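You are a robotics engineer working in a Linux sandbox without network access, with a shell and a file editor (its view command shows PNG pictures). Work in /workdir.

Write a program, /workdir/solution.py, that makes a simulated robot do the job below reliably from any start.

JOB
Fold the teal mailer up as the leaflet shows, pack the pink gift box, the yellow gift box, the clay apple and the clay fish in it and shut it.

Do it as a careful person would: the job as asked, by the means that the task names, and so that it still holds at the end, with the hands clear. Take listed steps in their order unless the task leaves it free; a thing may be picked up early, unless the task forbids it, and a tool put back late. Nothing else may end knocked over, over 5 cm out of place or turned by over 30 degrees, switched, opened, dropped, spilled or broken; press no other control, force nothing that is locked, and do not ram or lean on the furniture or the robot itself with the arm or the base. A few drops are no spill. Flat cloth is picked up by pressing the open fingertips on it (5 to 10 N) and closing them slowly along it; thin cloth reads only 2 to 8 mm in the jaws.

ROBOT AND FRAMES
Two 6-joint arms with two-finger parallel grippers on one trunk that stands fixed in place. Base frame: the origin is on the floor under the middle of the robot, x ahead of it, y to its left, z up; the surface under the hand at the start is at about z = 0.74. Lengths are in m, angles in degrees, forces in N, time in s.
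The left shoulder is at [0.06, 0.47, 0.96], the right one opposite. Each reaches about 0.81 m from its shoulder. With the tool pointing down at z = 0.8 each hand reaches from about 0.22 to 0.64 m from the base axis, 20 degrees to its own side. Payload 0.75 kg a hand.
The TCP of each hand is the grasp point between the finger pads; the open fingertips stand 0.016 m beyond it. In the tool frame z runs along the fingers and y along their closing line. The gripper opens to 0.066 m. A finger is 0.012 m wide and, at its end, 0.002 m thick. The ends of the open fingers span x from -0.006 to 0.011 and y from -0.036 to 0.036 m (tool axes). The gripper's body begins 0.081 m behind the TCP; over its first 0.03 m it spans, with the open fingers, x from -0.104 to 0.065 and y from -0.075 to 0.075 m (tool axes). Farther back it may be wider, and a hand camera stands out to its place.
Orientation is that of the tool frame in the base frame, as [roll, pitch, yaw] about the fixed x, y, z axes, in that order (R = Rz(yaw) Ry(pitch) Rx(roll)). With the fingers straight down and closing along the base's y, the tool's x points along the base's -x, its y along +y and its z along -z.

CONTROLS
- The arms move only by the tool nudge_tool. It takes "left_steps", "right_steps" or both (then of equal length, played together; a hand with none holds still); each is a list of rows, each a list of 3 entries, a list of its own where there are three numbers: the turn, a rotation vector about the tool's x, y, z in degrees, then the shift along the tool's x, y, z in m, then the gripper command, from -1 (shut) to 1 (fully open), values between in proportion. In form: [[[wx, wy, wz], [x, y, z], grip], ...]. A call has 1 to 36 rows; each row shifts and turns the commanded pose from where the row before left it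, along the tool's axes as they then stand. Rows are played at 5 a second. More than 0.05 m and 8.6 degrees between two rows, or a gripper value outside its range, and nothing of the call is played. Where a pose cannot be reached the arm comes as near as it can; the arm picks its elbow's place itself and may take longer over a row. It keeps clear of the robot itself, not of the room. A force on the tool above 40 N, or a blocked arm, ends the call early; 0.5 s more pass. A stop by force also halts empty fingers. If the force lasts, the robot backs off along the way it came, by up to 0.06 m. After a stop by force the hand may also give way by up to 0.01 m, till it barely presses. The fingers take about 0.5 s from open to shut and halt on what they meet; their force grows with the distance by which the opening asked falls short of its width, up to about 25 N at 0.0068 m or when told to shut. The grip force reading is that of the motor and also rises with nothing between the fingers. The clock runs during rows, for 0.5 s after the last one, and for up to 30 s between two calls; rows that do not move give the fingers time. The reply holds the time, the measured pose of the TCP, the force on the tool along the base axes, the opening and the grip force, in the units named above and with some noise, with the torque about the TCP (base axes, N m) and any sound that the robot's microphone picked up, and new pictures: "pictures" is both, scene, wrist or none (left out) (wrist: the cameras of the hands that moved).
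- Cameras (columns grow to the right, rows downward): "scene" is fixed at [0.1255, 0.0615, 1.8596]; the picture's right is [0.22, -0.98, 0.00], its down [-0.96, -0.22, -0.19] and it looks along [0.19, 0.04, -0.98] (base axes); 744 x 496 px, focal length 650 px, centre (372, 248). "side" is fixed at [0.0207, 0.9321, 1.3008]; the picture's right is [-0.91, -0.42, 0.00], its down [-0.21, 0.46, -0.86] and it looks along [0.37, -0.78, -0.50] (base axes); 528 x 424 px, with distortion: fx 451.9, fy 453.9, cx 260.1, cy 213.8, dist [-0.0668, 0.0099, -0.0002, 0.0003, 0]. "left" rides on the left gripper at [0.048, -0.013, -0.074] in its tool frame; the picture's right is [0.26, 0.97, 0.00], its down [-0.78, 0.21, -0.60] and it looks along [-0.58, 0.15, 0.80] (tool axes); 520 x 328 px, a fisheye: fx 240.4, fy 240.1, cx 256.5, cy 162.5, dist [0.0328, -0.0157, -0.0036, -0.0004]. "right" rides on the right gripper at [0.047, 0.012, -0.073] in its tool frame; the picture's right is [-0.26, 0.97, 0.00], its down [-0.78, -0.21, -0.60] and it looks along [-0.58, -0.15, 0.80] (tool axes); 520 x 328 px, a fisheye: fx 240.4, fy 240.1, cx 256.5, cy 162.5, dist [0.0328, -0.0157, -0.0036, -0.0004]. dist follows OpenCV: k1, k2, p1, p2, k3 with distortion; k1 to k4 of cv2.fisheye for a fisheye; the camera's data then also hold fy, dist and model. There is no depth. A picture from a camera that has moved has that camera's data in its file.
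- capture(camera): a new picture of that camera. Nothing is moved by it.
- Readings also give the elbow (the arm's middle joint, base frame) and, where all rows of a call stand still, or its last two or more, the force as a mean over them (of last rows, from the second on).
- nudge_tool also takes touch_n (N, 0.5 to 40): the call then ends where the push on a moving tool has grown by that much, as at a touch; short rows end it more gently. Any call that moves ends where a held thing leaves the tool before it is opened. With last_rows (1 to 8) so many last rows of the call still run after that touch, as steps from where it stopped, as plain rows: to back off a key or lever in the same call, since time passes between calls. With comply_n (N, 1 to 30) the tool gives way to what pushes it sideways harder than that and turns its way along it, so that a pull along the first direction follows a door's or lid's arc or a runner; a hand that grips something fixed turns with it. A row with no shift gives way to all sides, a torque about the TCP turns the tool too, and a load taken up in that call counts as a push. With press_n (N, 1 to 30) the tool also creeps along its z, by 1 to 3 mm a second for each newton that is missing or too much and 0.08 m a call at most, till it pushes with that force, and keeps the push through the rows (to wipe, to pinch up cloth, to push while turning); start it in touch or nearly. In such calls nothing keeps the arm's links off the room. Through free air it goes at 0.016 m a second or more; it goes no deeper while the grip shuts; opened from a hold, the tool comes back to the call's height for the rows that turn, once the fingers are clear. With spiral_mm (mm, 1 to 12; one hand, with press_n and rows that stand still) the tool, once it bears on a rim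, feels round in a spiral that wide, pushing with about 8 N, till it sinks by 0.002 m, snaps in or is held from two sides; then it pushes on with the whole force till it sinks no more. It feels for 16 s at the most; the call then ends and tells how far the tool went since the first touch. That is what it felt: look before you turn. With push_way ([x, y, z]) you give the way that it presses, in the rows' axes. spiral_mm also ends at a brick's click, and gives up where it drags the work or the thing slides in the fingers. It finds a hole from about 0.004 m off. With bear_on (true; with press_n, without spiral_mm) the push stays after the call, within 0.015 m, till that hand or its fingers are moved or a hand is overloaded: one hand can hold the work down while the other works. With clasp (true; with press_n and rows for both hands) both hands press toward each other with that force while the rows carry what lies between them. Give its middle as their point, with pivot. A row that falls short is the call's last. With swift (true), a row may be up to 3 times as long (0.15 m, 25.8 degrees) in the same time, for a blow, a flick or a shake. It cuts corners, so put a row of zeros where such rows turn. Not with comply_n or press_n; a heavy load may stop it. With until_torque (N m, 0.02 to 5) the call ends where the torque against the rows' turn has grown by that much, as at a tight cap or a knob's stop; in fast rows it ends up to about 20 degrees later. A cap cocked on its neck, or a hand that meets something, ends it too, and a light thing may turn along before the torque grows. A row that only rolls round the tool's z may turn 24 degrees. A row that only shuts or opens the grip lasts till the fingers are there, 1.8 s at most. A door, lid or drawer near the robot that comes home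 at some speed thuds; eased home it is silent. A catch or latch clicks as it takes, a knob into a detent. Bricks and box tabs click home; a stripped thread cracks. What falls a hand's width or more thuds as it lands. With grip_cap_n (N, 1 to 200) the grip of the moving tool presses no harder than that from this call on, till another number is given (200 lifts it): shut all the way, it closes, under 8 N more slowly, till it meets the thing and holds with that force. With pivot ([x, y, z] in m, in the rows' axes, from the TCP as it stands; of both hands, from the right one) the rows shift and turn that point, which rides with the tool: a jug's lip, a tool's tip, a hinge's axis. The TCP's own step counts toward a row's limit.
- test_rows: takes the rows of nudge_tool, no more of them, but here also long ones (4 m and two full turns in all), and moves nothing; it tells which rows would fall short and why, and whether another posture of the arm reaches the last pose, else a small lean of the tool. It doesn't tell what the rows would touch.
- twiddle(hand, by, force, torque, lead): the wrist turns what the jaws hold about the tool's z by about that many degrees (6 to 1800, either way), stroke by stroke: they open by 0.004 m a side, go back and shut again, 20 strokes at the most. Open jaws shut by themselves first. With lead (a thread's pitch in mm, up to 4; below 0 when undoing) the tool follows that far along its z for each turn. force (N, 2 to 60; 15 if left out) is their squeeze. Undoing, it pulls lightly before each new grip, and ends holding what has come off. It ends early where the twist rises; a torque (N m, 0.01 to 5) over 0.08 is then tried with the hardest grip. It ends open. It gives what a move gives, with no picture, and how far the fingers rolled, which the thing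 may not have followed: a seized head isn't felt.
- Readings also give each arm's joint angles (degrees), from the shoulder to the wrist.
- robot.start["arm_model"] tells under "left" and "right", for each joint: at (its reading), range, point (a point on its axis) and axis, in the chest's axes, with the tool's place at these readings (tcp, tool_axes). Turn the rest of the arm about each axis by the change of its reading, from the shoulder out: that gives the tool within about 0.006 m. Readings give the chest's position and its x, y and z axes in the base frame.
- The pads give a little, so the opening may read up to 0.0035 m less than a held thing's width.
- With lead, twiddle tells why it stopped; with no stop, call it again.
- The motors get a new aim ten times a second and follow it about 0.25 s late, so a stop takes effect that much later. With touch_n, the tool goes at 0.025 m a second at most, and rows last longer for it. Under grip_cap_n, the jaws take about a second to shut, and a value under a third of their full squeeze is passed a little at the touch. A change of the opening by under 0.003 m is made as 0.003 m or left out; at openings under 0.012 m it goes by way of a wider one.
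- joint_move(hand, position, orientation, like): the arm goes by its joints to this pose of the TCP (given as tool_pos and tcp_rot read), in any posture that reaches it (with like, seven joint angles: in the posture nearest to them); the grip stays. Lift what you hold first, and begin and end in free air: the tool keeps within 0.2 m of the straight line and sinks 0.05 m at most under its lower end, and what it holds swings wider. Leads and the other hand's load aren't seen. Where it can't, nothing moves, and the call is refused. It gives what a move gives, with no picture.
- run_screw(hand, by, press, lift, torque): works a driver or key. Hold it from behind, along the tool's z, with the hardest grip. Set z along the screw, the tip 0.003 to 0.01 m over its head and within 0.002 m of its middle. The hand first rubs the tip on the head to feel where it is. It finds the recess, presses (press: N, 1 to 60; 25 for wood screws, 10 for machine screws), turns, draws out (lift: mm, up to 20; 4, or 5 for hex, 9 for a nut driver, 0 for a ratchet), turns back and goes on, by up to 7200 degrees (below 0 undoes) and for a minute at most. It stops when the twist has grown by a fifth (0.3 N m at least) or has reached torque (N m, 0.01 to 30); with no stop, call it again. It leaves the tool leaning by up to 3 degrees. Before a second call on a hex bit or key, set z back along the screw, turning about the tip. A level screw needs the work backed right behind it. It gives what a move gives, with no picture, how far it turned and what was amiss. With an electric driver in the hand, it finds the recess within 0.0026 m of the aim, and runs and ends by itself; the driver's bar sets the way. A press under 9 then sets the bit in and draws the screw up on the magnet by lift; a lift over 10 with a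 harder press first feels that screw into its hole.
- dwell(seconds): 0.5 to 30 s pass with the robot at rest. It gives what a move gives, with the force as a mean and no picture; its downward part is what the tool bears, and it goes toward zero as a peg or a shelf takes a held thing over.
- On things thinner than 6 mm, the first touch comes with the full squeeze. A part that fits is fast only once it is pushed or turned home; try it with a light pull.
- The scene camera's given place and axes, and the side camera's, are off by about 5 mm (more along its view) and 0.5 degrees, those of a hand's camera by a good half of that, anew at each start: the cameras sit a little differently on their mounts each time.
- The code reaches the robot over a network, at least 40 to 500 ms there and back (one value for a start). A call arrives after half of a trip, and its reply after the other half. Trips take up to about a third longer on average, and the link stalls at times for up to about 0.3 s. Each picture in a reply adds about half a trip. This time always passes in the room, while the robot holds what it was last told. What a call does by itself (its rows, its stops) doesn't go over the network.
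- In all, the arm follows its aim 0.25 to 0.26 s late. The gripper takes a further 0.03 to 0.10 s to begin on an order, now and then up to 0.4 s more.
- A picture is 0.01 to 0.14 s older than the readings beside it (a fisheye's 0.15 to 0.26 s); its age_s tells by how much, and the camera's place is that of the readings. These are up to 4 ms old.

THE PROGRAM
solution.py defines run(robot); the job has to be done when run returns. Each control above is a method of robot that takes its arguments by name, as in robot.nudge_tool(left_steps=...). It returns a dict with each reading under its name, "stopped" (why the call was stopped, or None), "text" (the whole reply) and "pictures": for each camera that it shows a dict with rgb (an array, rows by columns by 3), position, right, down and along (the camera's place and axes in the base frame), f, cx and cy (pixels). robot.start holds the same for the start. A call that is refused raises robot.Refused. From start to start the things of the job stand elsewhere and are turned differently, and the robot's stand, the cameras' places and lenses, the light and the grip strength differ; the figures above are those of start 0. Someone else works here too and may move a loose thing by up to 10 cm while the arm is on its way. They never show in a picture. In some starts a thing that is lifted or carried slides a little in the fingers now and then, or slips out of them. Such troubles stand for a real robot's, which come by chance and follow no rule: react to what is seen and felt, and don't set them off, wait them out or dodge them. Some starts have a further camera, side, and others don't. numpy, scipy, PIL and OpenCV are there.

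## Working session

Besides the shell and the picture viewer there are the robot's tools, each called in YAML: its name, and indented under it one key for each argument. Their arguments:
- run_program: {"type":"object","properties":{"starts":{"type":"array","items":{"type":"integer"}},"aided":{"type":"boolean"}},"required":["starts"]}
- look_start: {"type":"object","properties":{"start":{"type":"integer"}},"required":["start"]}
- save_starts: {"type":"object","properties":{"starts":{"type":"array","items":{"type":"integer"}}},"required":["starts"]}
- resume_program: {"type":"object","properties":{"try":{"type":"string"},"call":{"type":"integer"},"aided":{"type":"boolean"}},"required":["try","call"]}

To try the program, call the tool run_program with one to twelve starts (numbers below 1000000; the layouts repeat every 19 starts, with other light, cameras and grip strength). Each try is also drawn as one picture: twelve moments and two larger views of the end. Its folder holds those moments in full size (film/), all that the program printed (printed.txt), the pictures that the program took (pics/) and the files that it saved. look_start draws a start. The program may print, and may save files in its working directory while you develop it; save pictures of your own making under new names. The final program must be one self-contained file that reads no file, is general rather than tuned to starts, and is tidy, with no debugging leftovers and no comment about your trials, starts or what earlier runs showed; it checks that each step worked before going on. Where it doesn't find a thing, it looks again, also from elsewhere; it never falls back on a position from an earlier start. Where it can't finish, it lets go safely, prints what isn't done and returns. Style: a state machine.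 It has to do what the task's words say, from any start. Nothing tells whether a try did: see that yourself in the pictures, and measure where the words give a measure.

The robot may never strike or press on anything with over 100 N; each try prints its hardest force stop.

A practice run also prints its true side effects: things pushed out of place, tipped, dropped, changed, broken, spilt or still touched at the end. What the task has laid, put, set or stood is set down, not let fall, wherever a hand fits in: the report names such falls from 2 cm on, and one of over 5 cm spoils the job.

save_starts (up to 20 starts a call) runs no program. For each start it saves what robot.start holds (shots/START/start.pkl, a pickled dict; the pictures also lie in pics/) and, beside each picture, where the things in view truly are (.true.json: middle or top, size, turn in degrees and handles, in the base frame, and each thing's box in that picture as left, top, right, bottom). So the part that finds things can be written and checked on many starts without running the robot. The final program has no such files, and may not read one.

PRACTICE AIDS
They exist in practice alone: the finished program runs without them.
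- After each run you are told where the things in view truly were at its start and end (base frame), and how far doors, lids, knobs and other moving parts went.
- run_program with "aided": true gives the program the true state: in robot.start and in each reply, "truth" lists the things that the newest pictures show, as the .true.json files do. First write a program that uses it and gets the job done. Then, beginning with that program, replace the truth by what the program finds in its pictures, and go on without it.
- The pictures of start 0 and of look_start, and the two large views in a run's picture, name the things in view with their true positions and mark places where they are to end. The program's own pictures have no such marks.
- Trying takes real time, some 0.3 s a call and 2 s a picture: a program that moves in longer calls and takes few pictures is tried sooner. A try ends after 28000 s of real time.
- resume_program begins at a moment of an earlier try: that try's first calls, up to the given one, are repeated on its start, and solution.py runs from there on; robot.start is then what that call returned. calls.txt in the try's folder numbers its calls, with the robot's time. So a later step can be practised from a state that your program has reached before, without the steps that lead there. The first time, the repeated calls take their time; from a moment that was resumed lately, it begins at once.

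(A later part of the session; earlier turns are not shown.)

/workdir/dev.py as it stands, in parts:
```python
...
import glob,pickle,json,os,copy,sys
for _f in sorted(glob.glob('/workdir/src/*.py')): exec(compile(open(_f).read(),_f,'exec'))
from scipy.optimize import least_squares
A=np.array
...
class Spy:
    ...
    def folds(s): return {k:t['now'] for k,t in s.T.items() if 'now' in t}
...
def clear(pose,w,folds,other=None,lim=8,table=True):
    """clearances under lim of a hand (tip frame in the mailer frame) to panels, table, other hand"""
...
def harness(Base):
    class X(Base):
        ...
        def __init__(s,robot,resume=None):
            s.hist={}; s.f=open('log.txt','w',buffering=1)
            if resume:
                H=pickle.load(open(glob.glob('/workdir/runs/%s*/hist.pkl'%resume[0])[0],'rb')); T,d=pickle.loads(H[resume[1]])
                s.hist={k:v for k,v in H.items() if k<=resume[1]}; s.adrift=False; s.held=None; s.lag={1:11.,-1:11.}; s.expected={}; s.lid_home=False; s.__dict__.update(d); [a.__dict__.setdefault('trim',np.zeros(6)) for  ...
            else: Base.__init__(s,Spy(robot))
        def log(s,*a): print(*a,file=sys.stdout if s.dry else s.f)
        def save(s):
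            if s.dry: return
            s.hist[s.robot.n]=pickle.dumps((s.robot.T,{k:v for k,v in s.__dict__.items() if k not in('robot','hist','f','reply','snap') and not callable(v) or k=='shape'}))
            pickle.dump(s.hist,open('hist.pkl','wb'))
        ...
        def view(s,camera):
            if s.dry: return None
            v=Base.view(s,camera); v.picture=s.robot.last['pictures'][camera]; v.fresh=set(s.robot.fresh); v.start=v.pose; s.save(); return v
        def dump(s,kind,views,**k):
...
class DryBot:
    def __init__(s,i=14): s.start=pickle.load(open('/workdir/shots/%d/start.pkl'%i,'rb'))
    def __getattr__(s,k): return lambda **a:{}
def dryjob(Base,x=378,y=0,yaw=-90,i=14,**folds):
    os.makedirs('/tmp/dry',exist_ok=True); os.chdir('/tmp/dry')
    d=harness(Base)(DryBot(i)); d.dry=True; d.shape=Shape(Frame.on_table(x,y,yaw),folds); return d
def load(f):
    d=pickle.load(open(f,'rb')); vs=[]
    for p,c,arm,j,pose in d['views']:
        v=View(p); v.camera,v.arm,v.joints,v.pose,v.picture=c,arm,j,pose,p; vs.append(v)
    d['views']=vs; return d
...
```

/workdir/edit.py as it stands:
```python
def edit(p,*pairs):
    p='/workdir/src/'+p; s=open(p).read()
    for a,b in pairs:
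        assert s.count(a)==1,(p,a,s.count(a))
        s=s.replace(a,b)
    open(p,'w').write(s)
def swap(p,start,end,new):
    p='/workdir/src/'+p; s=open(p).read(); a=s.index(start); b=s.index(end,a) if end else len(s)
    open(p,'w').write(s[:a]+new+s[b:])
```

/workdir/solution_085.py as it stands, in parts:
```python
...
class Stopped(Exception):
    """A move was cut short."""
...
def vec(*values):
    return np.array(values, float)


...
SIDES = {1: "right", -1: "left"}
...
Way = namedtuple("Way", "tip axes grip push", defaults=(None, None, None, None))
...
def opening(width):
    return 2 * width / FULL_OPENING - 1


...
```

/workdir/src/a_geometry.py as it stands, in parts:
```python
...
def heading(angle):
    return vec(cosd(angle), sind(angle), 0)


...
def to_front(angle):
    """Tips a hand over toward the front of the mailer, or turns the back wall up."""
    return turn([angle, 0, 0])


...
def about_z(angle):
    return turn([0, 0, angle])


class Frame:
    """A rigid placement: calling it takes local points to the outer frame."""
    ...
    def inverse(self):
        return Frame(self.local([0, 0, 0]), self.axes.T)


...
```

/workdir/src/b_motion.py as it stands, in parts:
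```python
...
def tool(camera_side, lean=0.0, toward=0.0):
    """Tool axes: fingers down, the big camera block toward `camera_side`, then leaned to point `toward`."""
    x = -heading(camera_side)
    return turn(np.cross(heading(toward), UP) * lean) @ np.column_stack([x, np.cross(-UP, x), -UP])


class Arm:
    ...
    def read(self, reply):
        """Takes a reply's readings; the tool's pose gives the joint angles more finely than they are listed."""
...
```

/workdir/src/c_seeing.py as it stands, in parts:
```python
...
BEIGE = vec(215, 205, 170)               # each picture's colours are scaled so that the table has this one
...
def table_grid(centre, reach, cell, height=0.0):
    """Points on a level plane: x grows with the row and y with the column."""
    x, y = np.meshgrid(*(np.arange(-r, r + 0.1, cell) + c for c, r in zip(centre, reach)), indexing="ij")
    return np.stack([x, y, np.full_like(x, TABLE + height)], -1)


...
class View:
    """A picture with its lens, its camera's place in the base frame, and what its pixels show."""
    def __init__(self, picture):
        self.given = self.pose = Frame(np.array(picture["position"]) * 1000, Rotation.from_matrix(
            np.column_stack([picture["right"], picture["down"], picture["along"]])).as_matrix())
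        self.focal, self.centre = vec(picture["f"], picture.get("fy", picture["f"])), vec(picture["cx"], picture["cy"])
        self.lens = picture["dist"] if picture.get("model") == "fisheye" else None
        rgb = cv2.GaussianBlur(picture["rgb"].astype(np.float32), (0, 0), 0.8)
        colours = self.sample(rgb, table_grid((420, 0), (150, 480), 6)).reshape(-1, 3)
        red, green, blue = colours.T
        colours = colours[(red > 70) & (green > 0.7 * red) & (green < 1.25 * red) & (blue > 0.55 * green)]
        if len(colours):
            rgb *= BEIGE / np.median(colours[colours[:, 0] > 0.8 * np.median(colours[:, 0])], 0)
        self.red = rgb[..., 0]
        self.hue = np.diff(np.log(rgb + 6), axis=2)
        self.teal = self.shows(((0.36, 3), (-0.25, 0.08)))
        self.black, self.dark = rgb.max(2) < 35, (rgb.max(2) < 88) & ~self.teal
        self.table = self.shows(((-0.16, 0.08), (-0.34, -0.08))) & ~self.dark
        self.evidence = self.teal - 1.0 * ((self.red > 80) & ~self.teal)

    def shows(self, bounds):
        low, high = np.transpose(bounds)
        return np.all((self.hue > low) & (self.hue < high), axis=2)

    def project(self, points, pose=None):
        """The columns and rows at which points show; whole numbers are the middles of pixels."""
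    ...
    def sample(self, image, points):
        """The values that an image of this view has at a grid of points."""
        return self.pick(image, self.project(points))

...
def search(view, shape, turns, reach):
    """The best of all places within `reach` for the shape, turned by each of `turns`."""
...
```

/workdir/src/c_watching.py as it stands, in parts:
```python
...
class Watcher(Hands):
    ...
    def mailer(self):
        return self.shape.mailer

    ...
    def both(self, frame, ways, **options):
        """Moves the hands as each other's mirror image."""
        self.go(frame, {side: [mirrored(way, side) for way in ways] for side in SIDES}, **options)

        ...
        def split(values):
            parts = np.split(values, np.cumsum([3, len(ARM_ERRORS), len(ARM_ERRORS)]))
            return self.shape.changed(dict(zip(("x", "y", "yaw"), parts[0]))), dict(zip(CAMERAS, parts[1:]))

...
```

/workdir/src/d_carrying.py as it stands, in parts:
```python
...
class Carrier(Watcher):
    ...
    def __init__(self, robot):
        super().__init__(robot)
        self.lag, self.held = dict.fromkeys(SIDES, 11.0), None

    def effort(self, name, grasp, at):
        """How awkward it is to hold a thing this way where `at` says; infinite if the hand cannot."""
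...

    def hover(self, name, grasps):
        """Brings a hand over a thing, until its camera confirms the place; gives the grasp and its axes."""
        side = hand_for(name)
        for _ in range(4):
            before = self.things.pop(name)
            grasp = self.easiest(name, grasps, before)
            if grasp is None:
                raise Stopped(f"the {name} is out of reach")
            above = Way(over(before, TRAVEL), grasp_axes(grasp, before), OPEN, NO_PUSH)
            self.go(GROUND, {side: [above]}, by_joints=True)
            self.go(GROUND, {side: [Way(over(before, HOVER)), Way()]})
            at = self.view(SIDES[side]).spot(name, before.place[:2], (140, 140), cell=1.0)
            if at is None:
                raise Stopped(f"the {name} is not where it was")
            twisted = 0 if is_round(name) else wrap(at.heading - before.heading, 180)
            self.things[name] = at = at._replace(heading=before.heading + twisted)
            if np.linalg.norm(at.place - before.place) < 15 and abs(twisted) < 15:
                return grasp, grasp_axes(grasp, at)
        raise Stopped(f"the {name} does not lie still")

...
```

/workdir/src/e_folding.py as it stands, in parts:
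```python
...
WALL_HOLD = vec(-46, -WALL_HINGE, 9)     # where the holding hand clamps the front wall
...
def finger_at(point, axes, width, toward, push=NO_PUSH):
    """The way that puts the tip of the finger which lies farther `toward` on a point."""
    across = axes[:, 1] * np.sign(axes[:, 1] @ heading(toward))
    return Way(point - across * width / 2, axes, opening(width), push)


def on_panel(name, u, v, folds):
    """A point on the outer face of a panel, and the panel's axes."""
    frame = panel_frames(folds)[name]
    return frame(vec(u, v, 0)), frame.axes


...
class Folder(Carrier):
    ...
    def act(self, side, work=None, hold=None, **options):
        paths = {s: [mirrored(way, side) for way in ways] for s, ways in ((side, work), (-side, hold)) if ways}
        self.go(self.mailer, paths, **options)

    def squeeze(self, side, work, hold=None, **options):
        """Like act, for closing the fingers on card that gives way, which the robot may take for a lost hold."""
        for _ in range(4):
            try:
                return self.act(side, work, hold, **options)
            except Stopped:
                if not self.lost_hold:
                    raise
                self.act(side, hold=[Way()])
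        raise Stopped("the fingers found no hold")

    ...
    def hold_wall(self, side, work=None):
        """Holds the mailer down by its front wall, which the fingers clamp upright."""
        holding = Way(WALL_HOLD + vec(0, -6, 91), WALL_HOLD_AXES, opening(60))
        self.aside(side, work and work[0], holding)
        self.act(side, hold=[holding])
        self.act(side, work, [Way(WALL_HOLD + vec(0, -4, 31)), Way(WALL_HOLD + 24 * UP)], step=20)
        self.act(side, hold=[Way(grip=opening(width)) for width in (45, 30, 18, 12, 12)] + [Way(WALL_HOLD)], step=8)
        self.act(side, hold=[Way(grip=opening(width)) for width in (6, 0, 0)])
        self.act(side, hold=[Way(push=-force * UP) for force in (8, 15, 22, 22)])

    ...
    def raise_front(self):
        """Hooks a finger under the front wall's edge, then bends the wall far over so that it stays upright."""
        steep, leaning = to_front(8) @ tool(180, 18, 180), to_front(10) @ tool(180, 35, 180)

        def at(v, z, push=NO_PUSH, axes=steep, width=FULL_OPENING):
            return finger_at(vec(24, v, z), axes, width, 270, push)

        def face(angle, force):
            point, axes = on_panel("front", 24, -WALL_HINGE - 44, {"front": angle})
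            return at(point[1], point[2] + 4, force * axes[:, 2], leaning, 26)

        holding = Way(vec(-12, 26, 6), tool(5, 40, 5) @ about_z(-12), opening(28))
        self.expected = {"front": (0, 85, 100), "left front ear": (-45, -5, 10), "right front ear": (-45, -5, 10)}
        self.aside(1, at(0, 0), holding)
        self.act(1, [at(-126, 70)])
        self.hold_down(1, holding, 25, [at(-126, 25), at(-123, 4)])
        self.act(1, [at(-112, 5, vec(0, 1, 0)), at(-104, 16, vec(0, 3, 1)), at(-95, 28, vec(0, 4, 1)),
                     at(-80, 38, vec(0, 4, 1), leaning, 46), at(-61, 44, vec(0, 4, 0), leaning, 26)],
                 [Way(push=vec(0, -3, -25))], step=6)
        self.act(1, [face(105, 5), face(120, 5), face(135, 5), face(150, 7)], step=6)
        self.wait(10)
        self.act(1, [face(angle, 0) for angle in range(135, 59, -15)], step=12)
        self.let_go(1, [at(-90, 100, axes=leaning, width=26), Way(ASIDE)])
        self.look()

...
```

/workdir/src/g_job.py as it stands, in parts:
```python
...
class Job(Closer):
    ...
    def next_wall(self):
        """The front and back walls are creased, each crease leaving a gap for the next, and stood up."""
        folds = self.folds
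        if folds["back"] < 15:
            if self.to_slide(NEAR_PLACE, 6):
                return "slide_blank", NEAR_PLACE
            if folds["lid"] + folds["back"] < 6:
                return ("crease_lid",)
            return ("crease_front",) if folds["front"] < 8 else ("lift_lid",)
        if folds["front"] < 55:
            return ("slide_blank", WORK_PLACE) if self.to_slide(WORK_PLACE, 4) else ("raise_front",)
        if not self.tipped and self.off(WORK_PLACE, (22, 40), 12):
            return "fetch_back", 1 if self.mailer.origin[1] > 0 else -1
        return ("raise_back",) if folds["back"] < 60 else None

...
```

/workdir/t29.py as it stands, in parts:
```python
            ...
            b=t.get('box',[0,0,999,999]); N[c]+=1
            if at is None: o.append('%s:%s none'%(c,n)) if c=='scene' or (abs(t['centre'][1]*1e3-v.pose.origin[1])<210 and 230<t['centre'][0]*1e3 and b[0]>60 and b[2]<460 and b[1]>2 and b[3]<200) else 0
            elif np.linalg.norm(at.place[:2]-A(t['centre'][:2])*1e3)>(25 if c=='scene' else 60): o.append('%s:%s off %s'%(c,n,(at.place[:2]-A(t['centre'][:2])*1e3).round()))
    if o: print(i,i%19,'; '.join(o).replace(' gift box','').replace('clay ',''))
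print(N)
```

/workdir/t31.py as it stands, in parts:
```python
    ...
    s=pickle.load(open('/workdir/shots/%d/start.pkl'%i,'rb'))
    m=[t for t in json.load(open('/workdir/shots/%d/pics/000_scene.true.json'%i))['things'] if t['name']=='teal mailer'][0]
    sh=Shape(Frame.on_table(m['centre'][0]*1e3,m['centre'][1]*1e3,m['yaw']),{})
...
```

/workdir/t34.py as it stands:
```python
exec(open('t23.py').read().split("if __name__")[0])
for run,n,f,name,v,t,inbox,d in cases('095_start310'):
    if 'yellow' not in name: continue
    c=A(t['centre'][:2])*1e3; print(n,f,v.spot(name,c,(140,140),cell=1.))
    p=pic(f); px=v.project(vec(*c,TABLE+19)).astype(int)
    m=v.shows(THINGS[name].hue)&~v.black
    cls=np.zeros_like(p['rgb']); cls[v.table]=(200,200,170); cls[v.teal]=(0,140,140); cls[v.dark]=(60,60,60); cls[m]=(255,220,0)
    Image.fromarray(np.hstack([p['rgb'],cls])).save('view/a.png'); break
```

```bash
cd /workdir; ls runs/095_start307 | head -30; sed -n 145,150p runs/095_start307/calls.txt | cut -c1-300; grep -h "raise_fron:19[25]\|raise_fron:1[89][0-9]" runs/09[15]_*/log.txt | grep ":195\|:19[3-6]" | cut -c1-150 | head -60
```

```text
cal026.pkl
calls.txt
film
film.png
hist.pkl
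log.txt
look068.pkl
look077.pkl
look095.pkl
look113.pkl
look130.pkl
look139.pkl
look161.pkl
look175.pkl
look192.pkl
look211.pkl
look225.pkl
look244.pkl
look258.pkl
look283.pkl
look308.pkl
look335.pkl
look354.pkl
look374.pkl
look389.pkl
look403.pkl
look441.pkl
look462.pkl
look489.pkl
look526.pkl
145 365.9 s nudge_tool
146 369.7 s nudge_tool
147 373.0 s nudge_tool
148 375.0 s nudge_tool
149 377.2 s nudge_tool
150 379.1 s nudge_tool
152 raise_fron:195 R[19,-20,34] e[-5,-11,3] F[8,-14,17] w28  
152 raise_fron:195 R[24,-15,33] e[0,-6,2] F[7,-12,12] w27  
137 raise_fron:195 R[23,-15,34] e[-1,-6,3] F[3,-7,12] w27  
147 raise_fron:195 R[19,-24,33] e[-5,-15,1] F[7,-16,15] w28  
176 raise_fron:195 R[25,-15,32] e[1,-6,1] F[5,-8,10] w27  
137 raise_fron:195 R[17,-26,33] e[-7,-18,2] F[3,-11,11] w28  
162 raise_fron:195 R[19,-23,36] e[-5,-14,5] F[8,-12,17] w28  
168 raise_fron:195 R[18,-23,34] e[-6,-14,3] F[9,-15,17] w28  
173 raise_fron:195 R[19,-14,35] e[-5,-5,4] F[2,-6,12] w27  
168 raise_fron:195 R[22,-15,34] e[-2,-6,3] F[5,-9,13] w26  
184 raise_fron:195 R[19,-18,38] e[-5,-9,6] F[8,-11,16] w28  
164 raise_fron:195 R[25,-14,32] e[1,-5,0] F[4,-9,14] w28  
168 raise_fron:195 R[24,-15,31] e[0,-6,0] F[4,-10,10] w26  
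167 raise_fron:195 R[20,-17,33] e[-4,-8,2] F[1,-6,9] w27  
147 raise_fron:195 R[21,-14,33] e[-3,-5,2] F[6,-11,11] w27  
167 raise_fron:195 R[22,-19,35] e[-2,-10,4] F[11,-15,17] w28  
168 raise_fron:195 R[21,-19,31] e[-3,-10,0] F[4,-9,10] w27  
147 raise_fron:195 R[17,-20,34] e[0,0,0] F[-1,0,1] w26 ['stopped in row 11 (left hand): the force on the tool passed its limit at 40 N (the readings a
152 raise_fron:195 R[17,-21,35] e[-7,-12,3] F[8,-15,16] w28  
173 raise_fron:195 R[15,-22,35] e[-9,-13,4] F[8,-13,13] w28  
```

```bash
cd /workdir; python3 - <<'P'
import glob,re
out=[]
for r in sorted(glob.glob('runs/08[246]_*')+glob.glob('runs/09[15]_*')):
    L=open(r+'/log.txt',errors='ignore').read().split('\n')
    i=[k for k,l in enumerate(L) if "('raise_front',)" in l]
    if not i: continue
    S=L[i[0]:i[0]+20]; m=[l for l in S if 'raise_fron:' in l and 'LOOK' not in l]
    look=[l for l in S if 'LOOK' in l]
    if not look or len(m)<8: continue
    before=[l for l in L[:i[0]] if 'LOOK' in l][-1]
    F=re.search(r'F=(\d+)',look[0]); 
    out.append((int(F[1]),r[-11:],' '.join(m[7].split()[2:5]),' | ',' '.join(m[6].split()[6:9]),'|',' '.join(before.split()[3:6]),'->',' '.join(look[0].split()[3:6])))
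for o in sorted(out): print(*o)
P
```

```text
71 95_start307 R[17,-20,34] e[0,0,0] F[-1,0,1]  |  L[-10,26,9] e[0,0,-1] F[-1,4,26] | 398 2 -88.0 -> 430 5 -83.7
74 91_start262 R[17,-26,33] e[-7,-18,2] F[3,-11,11]  |  L[-11,25,10] e[0,-1,0] F[0,3,26] | 396 6 -88.5 -> 396 5 -88.2
74 91_start264 R[18,-23,34] e[-6,-14,3] F[9,-15,17]  |  L[-11,26,10] e[0,0,-1] F[2,5,24] | 395 0 -88.0 -> 399 -1 -86.7
75 084_start17 R[18,-25,34] e[-6,-16,3] F[10,-17,17]  |  L[-10,27,10] e[0,0,0] F[1,4,23] | 397 -3 -88.5 -> 400 -3 -87.3
75 91_start263 R[19,-23,36] e[-5,-14,5] F[8,-12,17]  |  L[-10,26,10] e[0,0,0] F[-1,2,24] | 395 -3 -87.7 -> 398 -4 -86.7
76 086_start24 R[18,-21,37] e[-6,-12,5] F[7,-14,12]  |  L[-11,25,9] e[0,0,0] F[3,4,21] | 396 -1 -88.4 -> 397 0 -86.9
77 91_start247 R[19,-24,33] e[-5,-15,1] F[7,-16,15]  |  L[-9,27,11] e[0,-1,0] F[2,6,22] | 397 0 -87.7 -> 399 1 -86.4
77 95_start309 R[15,-22,35] e[-9,-13,4] F[8,-13,13]  |  L[-9,25,9] e[0,0,0] F[1,4,21] | 395 0 -88.8 -> 396 1 -87.6
78 084_start12 R[17,-24,32] e[-7,-16,1] F[5,-11,12]  |  L[-11,26,10] e[-1,0,0] F[-2,0,28] | 398 0 -88.0 -> 398 1 -87.5
78 95_start308 R[17,-21,35] e[-7,-12,3] F[8,-15,16]  |  L[-11,25,8] e[0,0,-1] F[1,5,24] | 396 2 -88.1 -> 399 3 -86.0
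79 084_start11 R[21,-19,35] e[-3,-10,4] F[6,-12,12]  |  L[-11,27,9] e[0,0,0] F[-2,0,28] | 397 -4 -87.0 -> 399 -4 -86.1
79 084_start18 R[17,-24,32] e[-7,-15,1] F[4,-11,11]  |  L[-12,26,8] e[0,0,-1] F[4,7,22] | 399 6 -87.6 -> 398 9 -85.5
80 /082_start0 R[19,-20,34] e[-5,-11,2] F[6,-14,13]  |  L[-12,27,11] e[-1,-1,0] F[8,9,20] | 395 3 -87.5 -> 398 4 -85.5
80 /084_start5 R[18,-15,36] e[-6,-7,5] F[10,-13,18]  |  L[-9,26,9] e[0,0,0] F[-3,1,24] | 398 -2 -87.2 -> 402 -4 -85.3
80 084_start15 R[22,-17,35] e[-2,-8,4] F[9,-15,16]  |  L[-10,27,11] e[0,0,0] F[0,4,26] | 398 3 -87.9 -> 402 3 -86.0
80 95_start300 R[19,-18,38] e[-5,-9,6] F[8,-11,16]  |  L[-10,27,10] e[0,0,0] F[-3,0,25] | 397 2 -87.9 -> 399 2 -86.6
81 /082_start6 R[20,-17,32] e[-4,-8,1] F[3,-10,10]  |  L[-12,28,10] e[0,-1,0] F[4,5,23] | 396 6 -88.5 -> 400 7 -85.8
81 086_start28 R[18,-18,36] e[-6,-9,5] F[4,-10,10]  |  L[-9,27,11] e[0,0,0] F[-1,0,22] | 398 -1 -88.4 -> 400 0 -86.6
81 91_start201 R[19,-20,34] e[-5,-11,3] F[8,-14,17]  |  L[-11,28,11] e[0,0,0] F[1,3,23] | 396 -6 -87.5 -> 398 -5 -85.5
81 91_start242 R[23,-15,34] e[-1,-6,3] F[3,-7,12]  |  L[-11,27,9] e[0,0,-1] F[2,4,23] | 396 -4 -88.0 -> 400 -4 -85.3
81 95_start305 R[22,-19,35] e[-2,-10,4] F[11,-15,17]  |  L[-11,27,9] e[0,0,-1] F[-1,2,24] | 396 -4 -87.6 -> 399 -4 -85.7
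82 95_start264 R[22,-15,34] e[-2,-6,3] F[5,-9,13]  |  L[-11,27,10] e[0,0,0] F[1,4,23] | 396 -2 -88.8 -> 398 -0 -86.8
83 /084_start9 R[22,-19,33] e[-2,-10,2] F[4,-9,12]  |  L[-12,29,10] e[0,-1,-1] F[6,7,21] | 397 4 -88.2 -> 398 4 -86.6
83 084_start16 R[21,-16,32] e[-3,-7,1] F[3,-11,11]  |  L[-12,28,10] e[0,-1,-1] F[-1,1,26] | 398 -1 -87.1 -> 401 -1 -85.7
83 086_start22 R[21,-18,32] e[-3,-9,1] F[5,-11,12]  |  L[-13,27,8] e[0,0,-1] F[6,8,20] | 399 5 -87.7 -> 401 5 -86.3
83 086_start27 R[23,-15,33] e[-1,-6,2] F[5,-8,13]  |  L[-13,27,8] e[-1,0,-1] F[4,7,22] | 400 5 -86.4 -> 402 8 -82.9
83 91_start273 R[19,-14,35] e[-5,-5,4] F[2,-6,12]  |  L[-11,27,9] e[0,0,0] F[1,0,23] | 395 3 -88.1 -> 400 3 -86.5
83 95_start303 R[20,-17,33] e[-4,-8,2] F[1,-6,9]  |  L[-14,26,8] e[-1,0,-1] F[3,5,23] | 397 0 -88.1 -> 398 2 -86.4
83 95_start306 R[21,-19,31] e[-3,-10,0] F[4,-9,10]  |  L[-11,28,9] e[-1,0,-1] F[1,4,25] | 398 2 -88.6 -> 399 2 -88.1
84 /082_start3 R[23,-14,35] e[-1,-5,4] F[3,-9,10]  |  L[-11,25,8] e[0,0,-1] F[1,4,25] | 398 -2 -87.9 -> 398 -1 -86.4
84 /082_start7 R[21,-14,34] e[-3,-6,3] F[6,-8,13]  |  L[-13,28,8] e[0,0,-1] F[0,3,25] | 398 2 -88.0 -> 400 1 -87.0
84 /082_start8 R[22,-14,33] e[-2,-5,2] F[5,-8,12]  |  L[-12,28,9] e[0,0,0] F[3,4,22] | 398 2 -87.3 -> 400 3 -85.7
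84 084_start14 R[21,-13,34] e[-3,-5,3] F[4,-7,9]  |  L[-13,29,8] e[-1,0,-1] F[2,4,23] | 395 -1 -87.8 -> 398 -3 -87.3
84 086_start23 R[20,-16,33] e[-4,-7,2] F[5,-11,13]  |  L[-11,27,8] e[0,0,-1] F[-2,0,24] | 398 3 -87.3 -> 401 2 -86.1
84 086_start29 R[22,-13,35] e[-2,-5,4] F[2,-5,11]  |  L[-13,28,8] e[0,0,-1] F[4,6,22] | 395 -1 -88.4 -> 397 -1 -87.6
84 086_start30 R[21,-17,35] e[-3,-8,4] F[4,-12,10]  |  L[-13,27,9] e[-1,0,-1] F[4,6,22] | 397 -4 -87.4 -> 399 -3 -85.8
84 91_start220 R[24,-15,33] e[0,-6,2] F[7,-12,12]  |  L[-12,28,9] e[-1,-1,0] F[3,5,23] | 399 -3 -87.0 -> 401 -2 -85.7
84 95_start304 R[21,-14,33] e[-3,-5,2] F[6,-11,11]  |  L[-13,28,10] e[0,-1,0] F[5,6,22] | 397 3 -87.0 -> 399 4 -85.6
85 082_start10 R[22,-16,31] e[-2,-7,0] F[4,-8,9]  |  L[-16,29,8] e[-1,-1,-1] F[5,7,20] | 396 -2 -88.4 -> 397 -2 -88.0
85 086_start21 R[21,-18,32] e[-3,-9,1] F[3,-7,10]  |  L[-12,28,8] e[-1,0,-1] F[2,5,25] | 397 4 -88.2 -> 399 2 -87.5
85 95_start301 R[25,-14,32] e[1,-5,0] F[4,-9,14]  |  L[-11,28,10] e[0,0,0] F[4,6,24] | 395 -4 -87.0 -> 396 -3 -85.6
86 086_start25 R[26,-13,31] e[2,-4,0] F[4,-7,9]  |  L[-13,31,10] e[-1,-1,0] F[0,0,23] | 395 5 -87.9 -> 398 3 -87.7
86 086_start26 R[22,-16,31] e[-2,-7,0] F[5,-10,11]  |  L[-12,28,8] e[0,0,-1] F[-1,2,24] | 399 1 -87.8 -> 400 1 -87.2
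86 91_start255 R[25,-15,32] e[1,-6,1] F[5,-8,10]  |  L[-14,29,8] e[-1,0,-1] F[0,2,23] | 395 4 -87.7 -> 395 4 -87.2
86 95_start302 R[24,-15,31] e[0,-6,0] F[4,-10,10]  |  L[-11,29,11] e[0,0,0] F[-2,0,26] | 396 -4 -88.8 -> 397 -4 -88.6
```

```bash
cd /workdir; cat > t36.py <<'P'
"""clearances at the end of the front wall's overbend, from measured poses"""
from dev import *
import re
for r in sorted(glob.glob('runs/08[46]_*')+glob.glob('runs/09[15]_*')):
    L=open(r+'/log.txt',errors='ignore').read().split('\n')
    i=[k for k,l in enumerate(L) if "('raise_front',)" in l]
    if not i: continue
    S=L[i[0]:i[0]+20]; m=[l for l in S if 'raise_fron:' in l and 'LOOK' not in l]
    look=[l for l in S if 'LOOK' in l]
    if not look or len(m)<8: continue
    F=re.search(r'F=(\d+)',look[0])[1]
    H=pickle.load(open(r+'/hist.pkl','rb')); T,d=pickle.loads(H[int(m[7].split()[0])]); I=d['shape'].mailer.inverse(); a=d['arms']
    R,Lf=I@a[1].pose,I@a[-1].pose
    print(F,r[-11:],'L',Lf.origin.round(),clear(Lf,a[-1].width,{'front':143,'back':23,'lid':11},lim=6,table=False).replace('fin+1/B','').replace('fin-1/B',''),'| R',clear(R,a[1].width,{'front':-90},(Lf,a[-1].width),lim=14,table=False))
P
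python3 t36.py | sort -n | cut -c1-200
```

```text
71 95_start307 L [-12.  29.  10.] fish/lfe:-0 fin-1/F:0 :1 :4 | R 
74 91_start262 L [-11.  26.  10.] fin-1/F:-1 fish/lfe:-0 :3 :5 | R 
74 91_start264 L [-13.  27.  10.] fin-1/F:-1 fish/lfe:1 :2 :4 | R 
75 084_start17 L [-12.  28.  10.] fish/lfe:-1 fin-1/F:0 :2 :4 | R 
75 91_start263 L [-12.  27.   9.] fin-1/F:-0 fish/lfe:-0 :2 :4 | R 
76 086_start24 L [-14.  27.   9.] fin-1/F:-0 fish/lfe:-0 :1 :3 | R 
77 91_start247 L [-10.  29.  11.] fish/lfe:0 fin-1/F:1 :3 :5 | R 
77 95_start309 L [-10.  27.   9.] fin-1/F:-1 fish/lfe:0 :1 :4 | R 
78 084_start12 L [-12.  28.  10.] fin-1/F:-1 fish/lfe:-0 :1 :4 | R 
78 95_start308 L [-14.  28.   8.] fin-1/F:-1 fish/lfe:-1 :0 :2 | R 
79 084_start11 L [-13.  30.   8.] fish/lfe:-1 :-0 fin-1/F:0 :2 | R 
79 084_start18 L [-15.  28.   7.] fish/lfe:-2 fin-1/F:-2 :1 :2 | R 
80 /084_start5 L [-12.  30.   9.] fish/lfe:-1 :1 fin-1/F:1 :3 | R 
80 084_start15 L [-13.  31.  11.] fish/lfe:1 fin-1/F:2 :2 :4 | R 
80 95_start300 L [-12.  30.  10.] fish/lfe:-0 fin-1/F:1 :2 :4 | R 
81 086_start28 L [-11.  29.  11.] fish/lfe:1 fin-1/F:2 :2 :5 | R 
81 91_start201 L [-13.  31.  10.] fish/lfe:1 :1 fin-1/F:2 :4 | R 
81 91_start242 L [-15.  30.   8.] fish/lfe:-0 :1 fin-1/F:1 :3 | R 
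81 95_start305 L [-13.  30.   8.] :-0 fish/lfe:-0 fin-1/F:1 :2 | R 
82 95_start264 L [-14.  30.  10.] fish/lfe:1 :1 fin-1/F:2 :4 | R 
83 /084_start9 L [-14.  30.  10.] fish/lfe:1 fin-1/F:1 :2 :4 | R 
83 084_start16 L [-14.  31.   9.] :1 fish/lfe:1 fin-1/F:2 :3 | R 
83 086_start22 L [-15.  29.   8.] fish/lfe:-1 fin-1/F:-0 :0 :2 | R 
83 086_start27 L [-17.  30.   8.] fish/lfe:-0 fin-1/F:-0 :1 :3 | R 
83 91_start273 L [-14.  30.   8.] :0 fish/lfe:0 fin-1/F:1 :2 | R 
83 95_start303 L [-17.  28.   8.] fin-1/F:-0 fish/lfe:0 :1 :3 | R 
83 95_start306 L [-11.  28.   8.] fish/lfe:-1 fin-1/F:-1 :0 :4 | R 
84 084_start14 L [-14.  30.   8.] :-1 fin-1/F:-1 fish/lfe:-0 :2 | R 
84 086_start23 L [-13.  29.   7.] fish/lfe:-1 :-0 fin-1/F:-0 :2 | R 
84 086_start29 L [-15.  29.   8.] fish/lfe:-1 fin-1/F:-0 :1 :2 | R 
84 086_start30 L [-15.  29.   9.] fin-1/F:-0 fish/lfe:0 :1 :3 | R 
84 91_start220 L [-14.  30.   9.] fish/lfe:0 :1 fin-1/F:1 :3 | R 
84 95_start304 L [-15.  30.  10.] fish/lfe:0 fin-1/F:1 :2 :4 | R 
85 086_start21 L [-13.  29.   8.] fish/lfe:-1 :-1 fin-1/F:-1 :3 | R 
85 95_start301 L [-14.  30.  10.] fish/lfe:1 :1 fin-1/F:1 :3 | R 
86 086_start25 L [-13.  31.  10.] fish/lfe:1 :2 fin-1/F:2 :3 | R 
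86 086_start26 L [-13.  28.   7.] fish/lfe:-1 fin-1/F:-1 :-0 :2 | R 
86 91_start255 L [-14.  29.   8.] fin-1/F:-1 fish/lfe:-1 :-0 :2 | R 
86 95_start302 L [-11.  30.  11.] fish/lfe:1 fin-1/F:1 :2 :5 | R 
```

```bash
cd /workdir; cat > t37.py <<'P'
from dev import *
leaning = to_front(10) @ tool(180, 35, 180)
def face(angle):
    point, axes = on_panel("front", 24, -WALL_HINGE - 44, {"front": angle})
    return finger_at(vec(24, point[1], point[2]+4), leaning, 26, 270)
for u,v,lean,tw,roll in [(-12,26,40,5,-12),(-12,33,40,5,-12),(-12,36,40,5,-12),(-12,33,36,5,-12),(-12,33,40,-5,-12),(-12,33,40,0,-12),(-12,33,40,-5,0),(-12,35,40,-3,-6),(-12,33,37,-3,-6)]:
    Lf=Frame(vec(u,v,8),tool(tw,lean,tw)@about_z(roll)); R=face(150); R=Frame(R.tip,R.axes)
    tips=Lf(A([[0,14,0],[0,-14,0.]]))
    print(u,v,lean,tw,roll,'tips',tips.round().tolist(),'|',clear(Lf,28,{'front':143,'back':25,'lid':11},lim=16,table=False),'| R',clear(R,26,{'front':-90},(Lf,28),lim=30,table=False))
P
python3 t37.py | cut -c1-330
```

```text
-12 26 40 5 -12 tips [[-15.0, 39.0, 6.0], [-9.0, 13.0, 10.0]] | fin-1/F:-2 fish/lfe:-1 fin+1/B:0 fin-1/B:3 fish/F:8 root-1/F:15 | R fin+1/B:18 fin-1/B:20 fin-1/Ofin-1:25 fin+1/Ofin-1:29
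-12 33 40 5 -12 tips [[-15.0, 46.0, 6.0], [-9.0, 20.0, 10.0]] | fin+1/B:0 fish/lfe:0 fin-1/F:2 fin-1/B:3 fish/F:8 fin+1/K:10 root-1/F:15 | R fin+1/B:18 fin-1/B:20 fin-1/Ofin-1:24
-12 36 40 5 -12 tips [[-15.0, 49.0, 6.0], [-9.0, 23.0, 10.0]] | fin+1/B:-0 fish/lfe:3 fin-1/B:4 fin-1/F:4 fin+1/K:7 fish/F:8 root-1/F:15 | R fin+1/B:18 fin-1/B:20 fin-1/Ofin-1:24
-12 33 36 5 -12 tips [[-16.0, 46.0, 6.0], [-8.0, 20.0, 10.0]] | fin+1/B:1 fin-1/B:3 fin-1/F:4 fish/lfe:4 fin+1/K:10 fish/F:11 | R fin+1/B:18 fin-1/B:20 fin-1/Ofin-1:23
-12 33 40 -5 -12 tips [[-13.0, 47.0, 6.0], [-11.0, 19.0, 10.0]] | fin+1/B:1 fin-1/B:2 fin+1/K:7 fin-1/F:8 fish/lbe:16 | R fin+1/B:18 fin-1/B:20 fin-1/Ofin-1:27
-12 33 40 0 -12 tips [[-14.0, 47.0, 6.0], [-10.0, 19.0, 10.0]] | fin+1/B:0 fin-1/B:3 fin-1/F:4 fish/lfe:8 fin+1/K:8 fish/F:10 root-1/F:16 | R fin+1/B:18 fin-1/B:20 fin-1/Ofin-1:26
-12 33 40 -5 0 tips [[-11.0, 47.0, 8.0], [-13.0, 19.0, 8.0]] | fin+1/B:1 fin-1/B:2 fin+1/K:6 fin-1/F:11 fin-1/lfe:13 root-1/F:13 fish/lbe:15 | R fin+1/B:18 fin-1/B:20 d405/Od405:23 fin-1/Ofin-1:29
-12 35 40 -3 -6 tips [[-12.0, 49.0, 7.0], [-12.0, 21.0, 9.0]] | fin+1/B:1 fin-1/B:2 fin+1/K:5 fin-1/F:8 root-1/F:14 fish/lbe:16 | R fin+1/B:18 fin-1/B:20 fin-1/Ofin-1:28
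-12 33 37 -3 -6 tips [[-12.0, 47.0, 7.0], [-12.0, 19.0, 9.0]] | fin+1/B:1 fin-1/B:2 fin+1/K:7 fin-1/F:8 | R fin+1/B:18 fin-1/B:20 fin-1/Ofin-1:27
```

```bash
cd /workdir; python3 - <<'P'
from edit import *
swap('c_seeing.py',"        colours = self.sample(rgb, table_grid((420, 0), (150, 480), 6)).reshape(-1, 3)","        self.red = rgb[..., 0]","""        glare = rgb.min(2) > 235
        rgb *= BEIGE / self.table_colour(rgb)
""")
edit('c_seeing.py',("""self.table = self.shows(((-0.16, 0.08), (-0.34, -0.08))) & ~self.dark
        self.evidence = self.teal - 1.0 * ((self.red > 80) & ~self.teal)
""","""self.table = (self.shows(((-0.16, 0.08), (-0.34, -0.08))) | glare) & ~self.dark
        self.evidence = self.teal - 1.0 * ((self.red > 80) & ~self.teal)

    def table_colour(self, rgb):
        \"\"\"The colour that the lit table has in the picture, where it is not overexposed.\"\"\"
        colours = self.sample(rgb, table_grid((420, 0), (150, 480), 6)).reshape(-1, 3)
        red, green, blue = colours.T
        colours = colours[(red > 70) & (green > 0.7 * red) & (green < 1.25 * red) & (blue > 0.55 * green)]
        if not len(colours):
            return BEIGE
        lit = colours[colours[:, 0] > 0.8 * np.median(colours[:, 0])]
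        sound = lit[lit.max(1) < 250]
        return np.median(sound if len(sound) > 0.05 * len(lit) else lit, 0)
"""))
edit('d_carrying.py',("""        self.lag, self.held = dict.fromkeys(SIDES, 11.0), None
""","""        self.lag, self.held = dict.fromkeys(SIDES, 11.0), None
        self.missed = {}                 # where a hand's camera last failed to make out each thing
"""),("""            if at is None:
                raise Stopped(f"the {name} is not where it was")
""","""            if at is None:
                at = self.confirmed(name, before)
"""),("""    def hover(self, name, grasps):
""","""    def confirmed(self, name, at):
        \"\"\"Accepts a sighting that the hand's camera does not bear out only once a new search has repeated it.\"\"\"
        earlier, self.missed[name] = self.missed.get(name), at
        if earlier is None or np.linalg.norm(earlier.place - at.place) > 8:
            raise Stopped(f"the {name} is not where it was")
        return at

    def hover(self, name, grasps):
"""))
edit('e_folding.py',("holding = Way(vec(-12, 26, 6), tool(5, 40, 5) @ about_z(-12), opening(28))","holding = Way(vec(-12, 31, 6), tool(-4, 39, -4) @ about_z(-10), opening(28))"),
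("""        self.act(side, hold=[Way(grip=opening(width)) for width in (45, 30, 18, 12, 12)] + [Way(WALL_HOLD)], step=8)
        self.act(side, hold=[Way(grip=opening(width)) for width in (6, 0, 0)])
""","""        self.squeeze(side, hold=[Way(grip=opening(width)) for width in (45, 30, 18, 12)])
        self.squeeze(side, hold=[Way(WALL_HOLD)], step=8)
        self.squeeze(side, hold=[Way(grip=opening(width)) for width in (6, 0, 0)])
"""),("def squeeze(self, side, work, hold=None, **options):","def squeeze(self, side, work=None, hold=None, **options):"))
edit('g_job.py',("""        if folds["front"] < 55:
""","""        if folds["front"] < (73 if folds["back"] < 60 and self.tries["raise_front",] < 2 else 55):
"""))
P
sed -i 's/s.expected={}; s.lid_home=False;/s.expected={}; s.missed={}; s.lid_home=False;/' dev.py
python3 t34.py; python3 t23.py 095_start310; (time python3 t29.py 200 280) 2>&1 | tail -30; cat dr; tail -30 solution_085.py | head -5; ls t2*.py
```

```text
46 /workdir/runs/095_start310/pics/056_right.png Sighting(place=array([ 268.70272827, -259.21621704,  740.        ]), heading=27.89727020263672)
234 6 scene:pink none
236 8 scene:apple none
239 11 scene:fish none
240 12 scene:pink none; scene:yellow none; scene:fish none
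241 13 scene:fish none; right:yellow none
242 14 scene:pink none; scene:fish none
245 17 scene:yellow none
246 18 scene:pink none; scene:fish none
249 2 scene:yellow none
250 3 scene:yellow none; scene:fish none
252 5 scene:pink none; left:fish off [57. 24.]; left:apple off [55. 36.]
255 8 scene:pink off [ 15. -24.]; scene:yellow off [  8. -24.]
256 9 scene:pink none
259 12 scene:pink none; scene:fish none
261 14 scene:fish none
263 16 scene:pink none; scene:fish none
264 17 scene:yellow none
267 1 scene:pink none
269 3 scene:yellow none; right:yellow none
270 4 scene:pink none
271 5 scene:yellow none
275 9 scene:pink none
277 11 scene:pink none
278 12 scene:yellow none; scene:apple none
279 13 scene:fish none
Counter({'scene': 320, 'right': 320, 'left': 320, 'mailer': 80})

real	0m52.496s
user	0m50.499s
sys	0m2.822s
#!/bin/bash
cd /workdir; python3 solution.py 2>&1 | sed -E 's/[LR].fin[+-]1\/(B|F):-[012]@[0-9]* ?//g' | grep -E '@|Error|Trouble|File "/workdir/src/[d-z]' | cut -c1-${1:-170}
            self.look()

    def undone(self):
        """The parts of the job that are left."""
        return ["folding the mailer up"] * (len(self.latched) < 2) \
t2.py
t20.py
t21.py
t22.py
t23.py
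t24.py
t25.py
t26.py
t27.py
t28.py
t29.py
```

View /workdir/view/a.png

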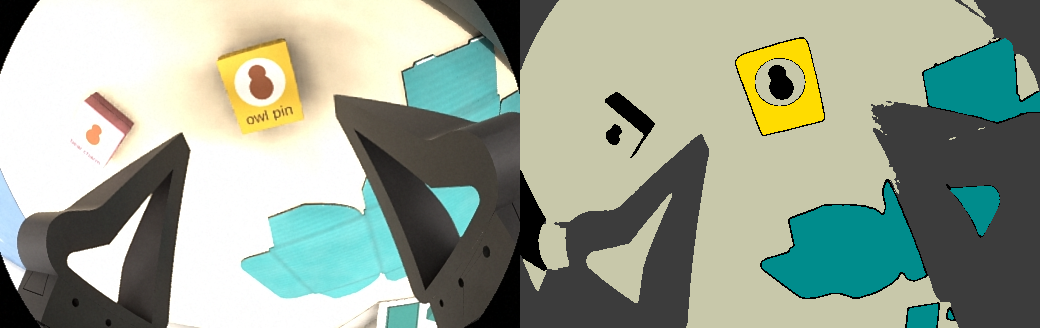

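```bash
cd /workdir; python3 t29.py 200 280 > /tmp/new29.txt; mkdir -p /tmp/old; sed 's#/workdir/src/\*.py#/workdir/bak/95/[a-g]_*.py#' dev.py > /tmp/old/dev.py; cp t29.py t23.py /tmp/old/; (cd /tmp/old; python3 t29.py 200 280 > /tmp/old29.txt); diff /tmp/old29.txt /tmp/new29.txt; python3 t23.py 091 095 > /tmp/new23.txt; (cd /tmp/old; python3 t23.py 091 095 > /tmp/old23.txt); diff /tmp/old23.txt /tmp/new23.txt
```

```text
2c2
< 201 11 scene:yellow none; scene:apple none
---
> 201 11 scene:pink none; scene:yellow none; scene:apple none
45a46
> 267 1 scene:pink none
25c25
< 91_start242 58 075_right.png pink gift box  [-4.3, -2.3] -1
---
> 91_start242 58 075_right.png pink gift box  [-4.3, -2.4] -1
30,31c30,31
< 91_start242 439 487_left.png clay fish  [1.4, -2.8] -1
< 91_start242 452 500_left.png clay fish box [0.6, -1.9] -1
---
> 91_start242 439 487_left.png clay fish  [1.2, -2.9] -1
> 91_start242 452 500_left.png clay fish box [0.4, -1.8] -1
38c38
< 91_start247 443 492_left.png clay fish  [-3.1, 1.7] 2
---
> 91_start247 443 492_left.png clay fish  [-3.2, 1.7] 1
176,180d175
< 95_start310 46 056_right.png yellow gift box  None None
< 95_start310 60 072_right.png yellow gift box  None None
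< 95_start310 74 088_right.png yellow gift box  None None
< 95_start310 88 104_right.png yellow gift box  None None
< 95_start310 102 120_right.png yellow gift box  None None
```

```bash
cd /workdir; cat > t38.py <<'P'
from dev import *
for x,y,yaw,F in((397,0,-88,15),(390,0,-90,70),(400,20,-94,18),(380,-20,-86,18)):
    print('----',x,y,yaw,F)
    d=dryjob(Job,x,y,yaw,front=F,back=25,lid=11); d.both(d.stance,[WATCHING],by_joints=True); d.raise_front()
P
python3 t38.py 2>&1 | sed -E 's/[LR].fin[+-]1\/(B|F):-[012]@[0-9]* ?//g' | grep -E -- '@|Error|Trouble|----|Stopped' | cut -c1-200
```

```text
---- 397 0 -88 15
raise_fron:193 R.fin+1/F:-3@2 CMD.rail/hand:4@3 CMD.rail2/hand:7@3 [14] [51, 32, 105, 59, 19, -97] [41, 49, 82, 56, 36, -84]
---- 390 0 -90 70
raise_fron:193 R.fin+1/F:-7@12 CMD.rail/hand:4@3 CMD.rail2/hand:7@3 [14] [52, 32, 106, 59, 16, -95] [41, 49, 82, 56, 37, -85]
raise_fron:198 R.fin+1/F:-4@5 [7] [55, 30, 109, 64, 14, -98]
---- 400 20 -94 18
raise_fron:193 R.fin+1/F:-5@3 CMD.rail/hand:3@3 CMD.rail2/hand:6@3 [14] [54, 34, 101, 46, 14, -77] [38, 50, 80, 54, 42, -89]
---- 380 -20 -86 18
raise_fron:193 R.fin+1/F:-5@3 CMD.rail/hand:4@3 [14] [50, 29, 111, 68, 19, -109] [44, 49, 83, 57, 32, -81]
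```

```bash
cd /workdir; cp t38.py /tmp/old/; (cd /tmp/old; python3 t38.py 2>&1 | sed -E 's/[LR].fin[+-]1\/(B|F):-[012]@[0-9]* ?//g' | grep -E -- '@|Error|Trouble|----|Stopped' | cut -c1-200); diff -r src bak/95 | grep -v "^Only" | head -90
```

```text
---- 397 0 -88 15
raise_fron:192 R.fin+1/F:-3@2 CMD.rail/hand:5@3 [14] [51, 32, 105, 59, 19, -97] [43, 46, 88, 64, 27, -82]
---- 390 0 -90 70
raise_fron:192 R.fin+1/F:-7@12 CMD.rail/hand:5@3 [14] [52, 32, 106, 59, 16, -95] [43, 46, 88, 64, 29, -84]
raise_fron:197 R.fin+1/F:-4@5 [7] [55, 30, 109, 64, 14, -98]
---- 400 20 -94 18
raise_fron:192 R.fin+1/F:-5@3 CMD.rail/hand:4@3 [14] [54, 34, 101, 46, 14, -77] [40, 47, 88, 62, 33, -87]
---- 380 -20 -86 18
raise_fron:192 R.fin+1/F:-5@3 CMD.rail/hand:6@3 [14] [50, 29, 111, 68, 19, -109] [46, 46, 89, 65, 24, -79]
diff -r src/c_seeing.py bak/95/c_seeing.py
65,66c65,69
<         glare = rgb.min(2) > 235
<         rgb *= BEIGE / self.table_colour(rgb)
---
>         colours = self.sample(rgb, table_grid((420, 0), (150, 480), 6)).reshape(-1, 3)
>         red, green, blue = colours.T
>         colours = colours[(red > 70) & (green > 0.7 * red) & (green < 1.25 * red) & (blue > 0.55 * green)]
>         if len(colours):
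>             rgb *= BEIGE / np.median(colours[colours[:, 0] > 0.8 * np.median(colours[:, 0])], 0)
71c74
<         self.table = (self.shows(((-0.16, 0.08), (-0.34, -0.08))) | glare) & ~self.dark
---
>         self.table = self.shows(((-0.16, 0.08), (-0.34, -0.08))) & ~self.dark
73,83d75
< 
<     def table_colour(self, rgb):
<         """The colour that the lit table has in the picture, where it is not overexposed."""
<         colours = self.sample(rgb, table_grid((420, 0), (150, 480), 6)).reshape(-1, 3)
<         red, green, blue = colours.T
<         colours = colours[(red > 70) & (green > 0.7 * red) & (green < 1.25 * red) & (blue > 0.55 * green)]
<         if not len(colours):
<             return BEIGE
<         lit = colours[colours[:, 0] > 0.8 * np.median(colours[:, 0])]
<         sound = lit[lit.max(1) < 250]
<         return np.median(sound if len(sound) > 0.05 * len(lit) else lit, 0)
diff -r src/d_carrying.py bak/95/d_carrying.py
61d60
<         self.missed = {}                 # where a hand's camera last failed to make out each thing
82,88d80
<     def confirmed(self, name, at):
<         """Accepts a sighting that the hand's camera does not bear out only once a new search has repeated it."""
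<         earlier, self.missed[name] = self.missed.get(name), at
<         if earlier is None or np.linalg.norm(earlier.place - at.place) > 8:
<             raise Stopped(f"the {name} is not where it was")
<         return at
< 
102c94
<                 at = self.confirmed(name, before)
---
>                 raise Stopped(f"the {name} is not where it was")
diff -r src/e_folding.py bak/95/e_folding.py
64c64
<     def squeeze(self, side, work=None, hold=None, **options):
---
>     def squeeze(self, side, work, hold=None, **options):
105,107c105,106
<         self.squeeze(side, hold=[Way(grip=opening(width)) for width in (45, 30, 18, 12)])
<         self.squeeze(side, hold=[Way(WALL_HOLD)], step=8)
<         self.squeeze(side, hold=[Way(grip=opening(width)) for width in (6, 0, 0)])
---
>         self.act(side, hold=[Way(grip=opening(width)) for width in (45, 30, 18, 12, 12)] + [Way(WALL_HOLD)], step=8)
>         self.act(side, hold=[Way(grip=opening(width)) for width in (6, 0, 0)])
188c187
<         holding = Way(vec(-12, 31, 6), tool(-4, 39, -4) @ about_z(-10), opening(28))
---
>         holding = Way(vec(-12, 26, 6), tool(5, 40, 5) @ about_z(-12), opening(28))
diff -r src/g_job.py bak/95/g_job.py
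61c61
<         if folds["front"] < (73 if folds["back"] < 60 and self.tries["raise_front",] < 2 else 55):
---
>         if folds["front"] < 55:
```

```bash
cd /workdir; cat > t39.py <<'P'
from dev import *
tiles=[]
def show(p,c,tag):
    v=View(p); px=v.project(vec(*c,TABLE+19)).astype(int); raw=cv2.GaussianBlur(p['rgb'].astype(np.float32),(0,0),.8)
    m=v.shows(THINGS['pink gift box'].hue)&~v.black
    cls=np.zeros_like(p['rgb']); cls[v.table]=(200,200,170); cls[v.teal]=(0,140,140); cls[v.dark]=(60,60,60); cls[m]=(255,0,200)
    cut=lambda a:cv2.resize(cv2.getRectSubPix(a,(80,80),tuple(map(float,px))),(240,240),interpolation=0)
    tiles.append(np.vstack([cut(p['rgb']),cut(cls)]))
    ring=v.project(vec(*c,TABLE+19)+A([heading(a)*18.5 for a in range(0,360,20)])).round().astype(int)
    print(tag,'table',v.table_colour(raw).round(),'pink',np.median(raw[ring[:,1],ring[:,0]],0).round(),np.median(v.hue[ring[:,1],ring[:,0]],0).round(2))
for i in (201,267,200,203):
    s=pickle.load(open('/workdir/shots/%d/start.pkl'%i,'rb')); T={t['name']:t for t in json.load(open('/workdir/shots/%d/pics/000_scene.true.json'%i))['things']}
    show(s['pictures']['scene'],A(T['pink gift box']['centre'][:2])*1e3,i)
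Image.fromarray(np.hstack(tiles)).save('view/a.png')
P
python3 t39.py
```

```text
201 table [243. 226. 189.] pink [248. 207. 205.] [-0.15 -0.01]
267 table [237. 230. 201.] pink [227. 207. 192.] [-0.11 -0.12]
200 table [167. 162. 141.] pink [127. 102. 101.] [-0.1  -0.03]
203 table [214. 200. 167.] pink [197. 151. 145.] [-0.12 -0.1 ]
```

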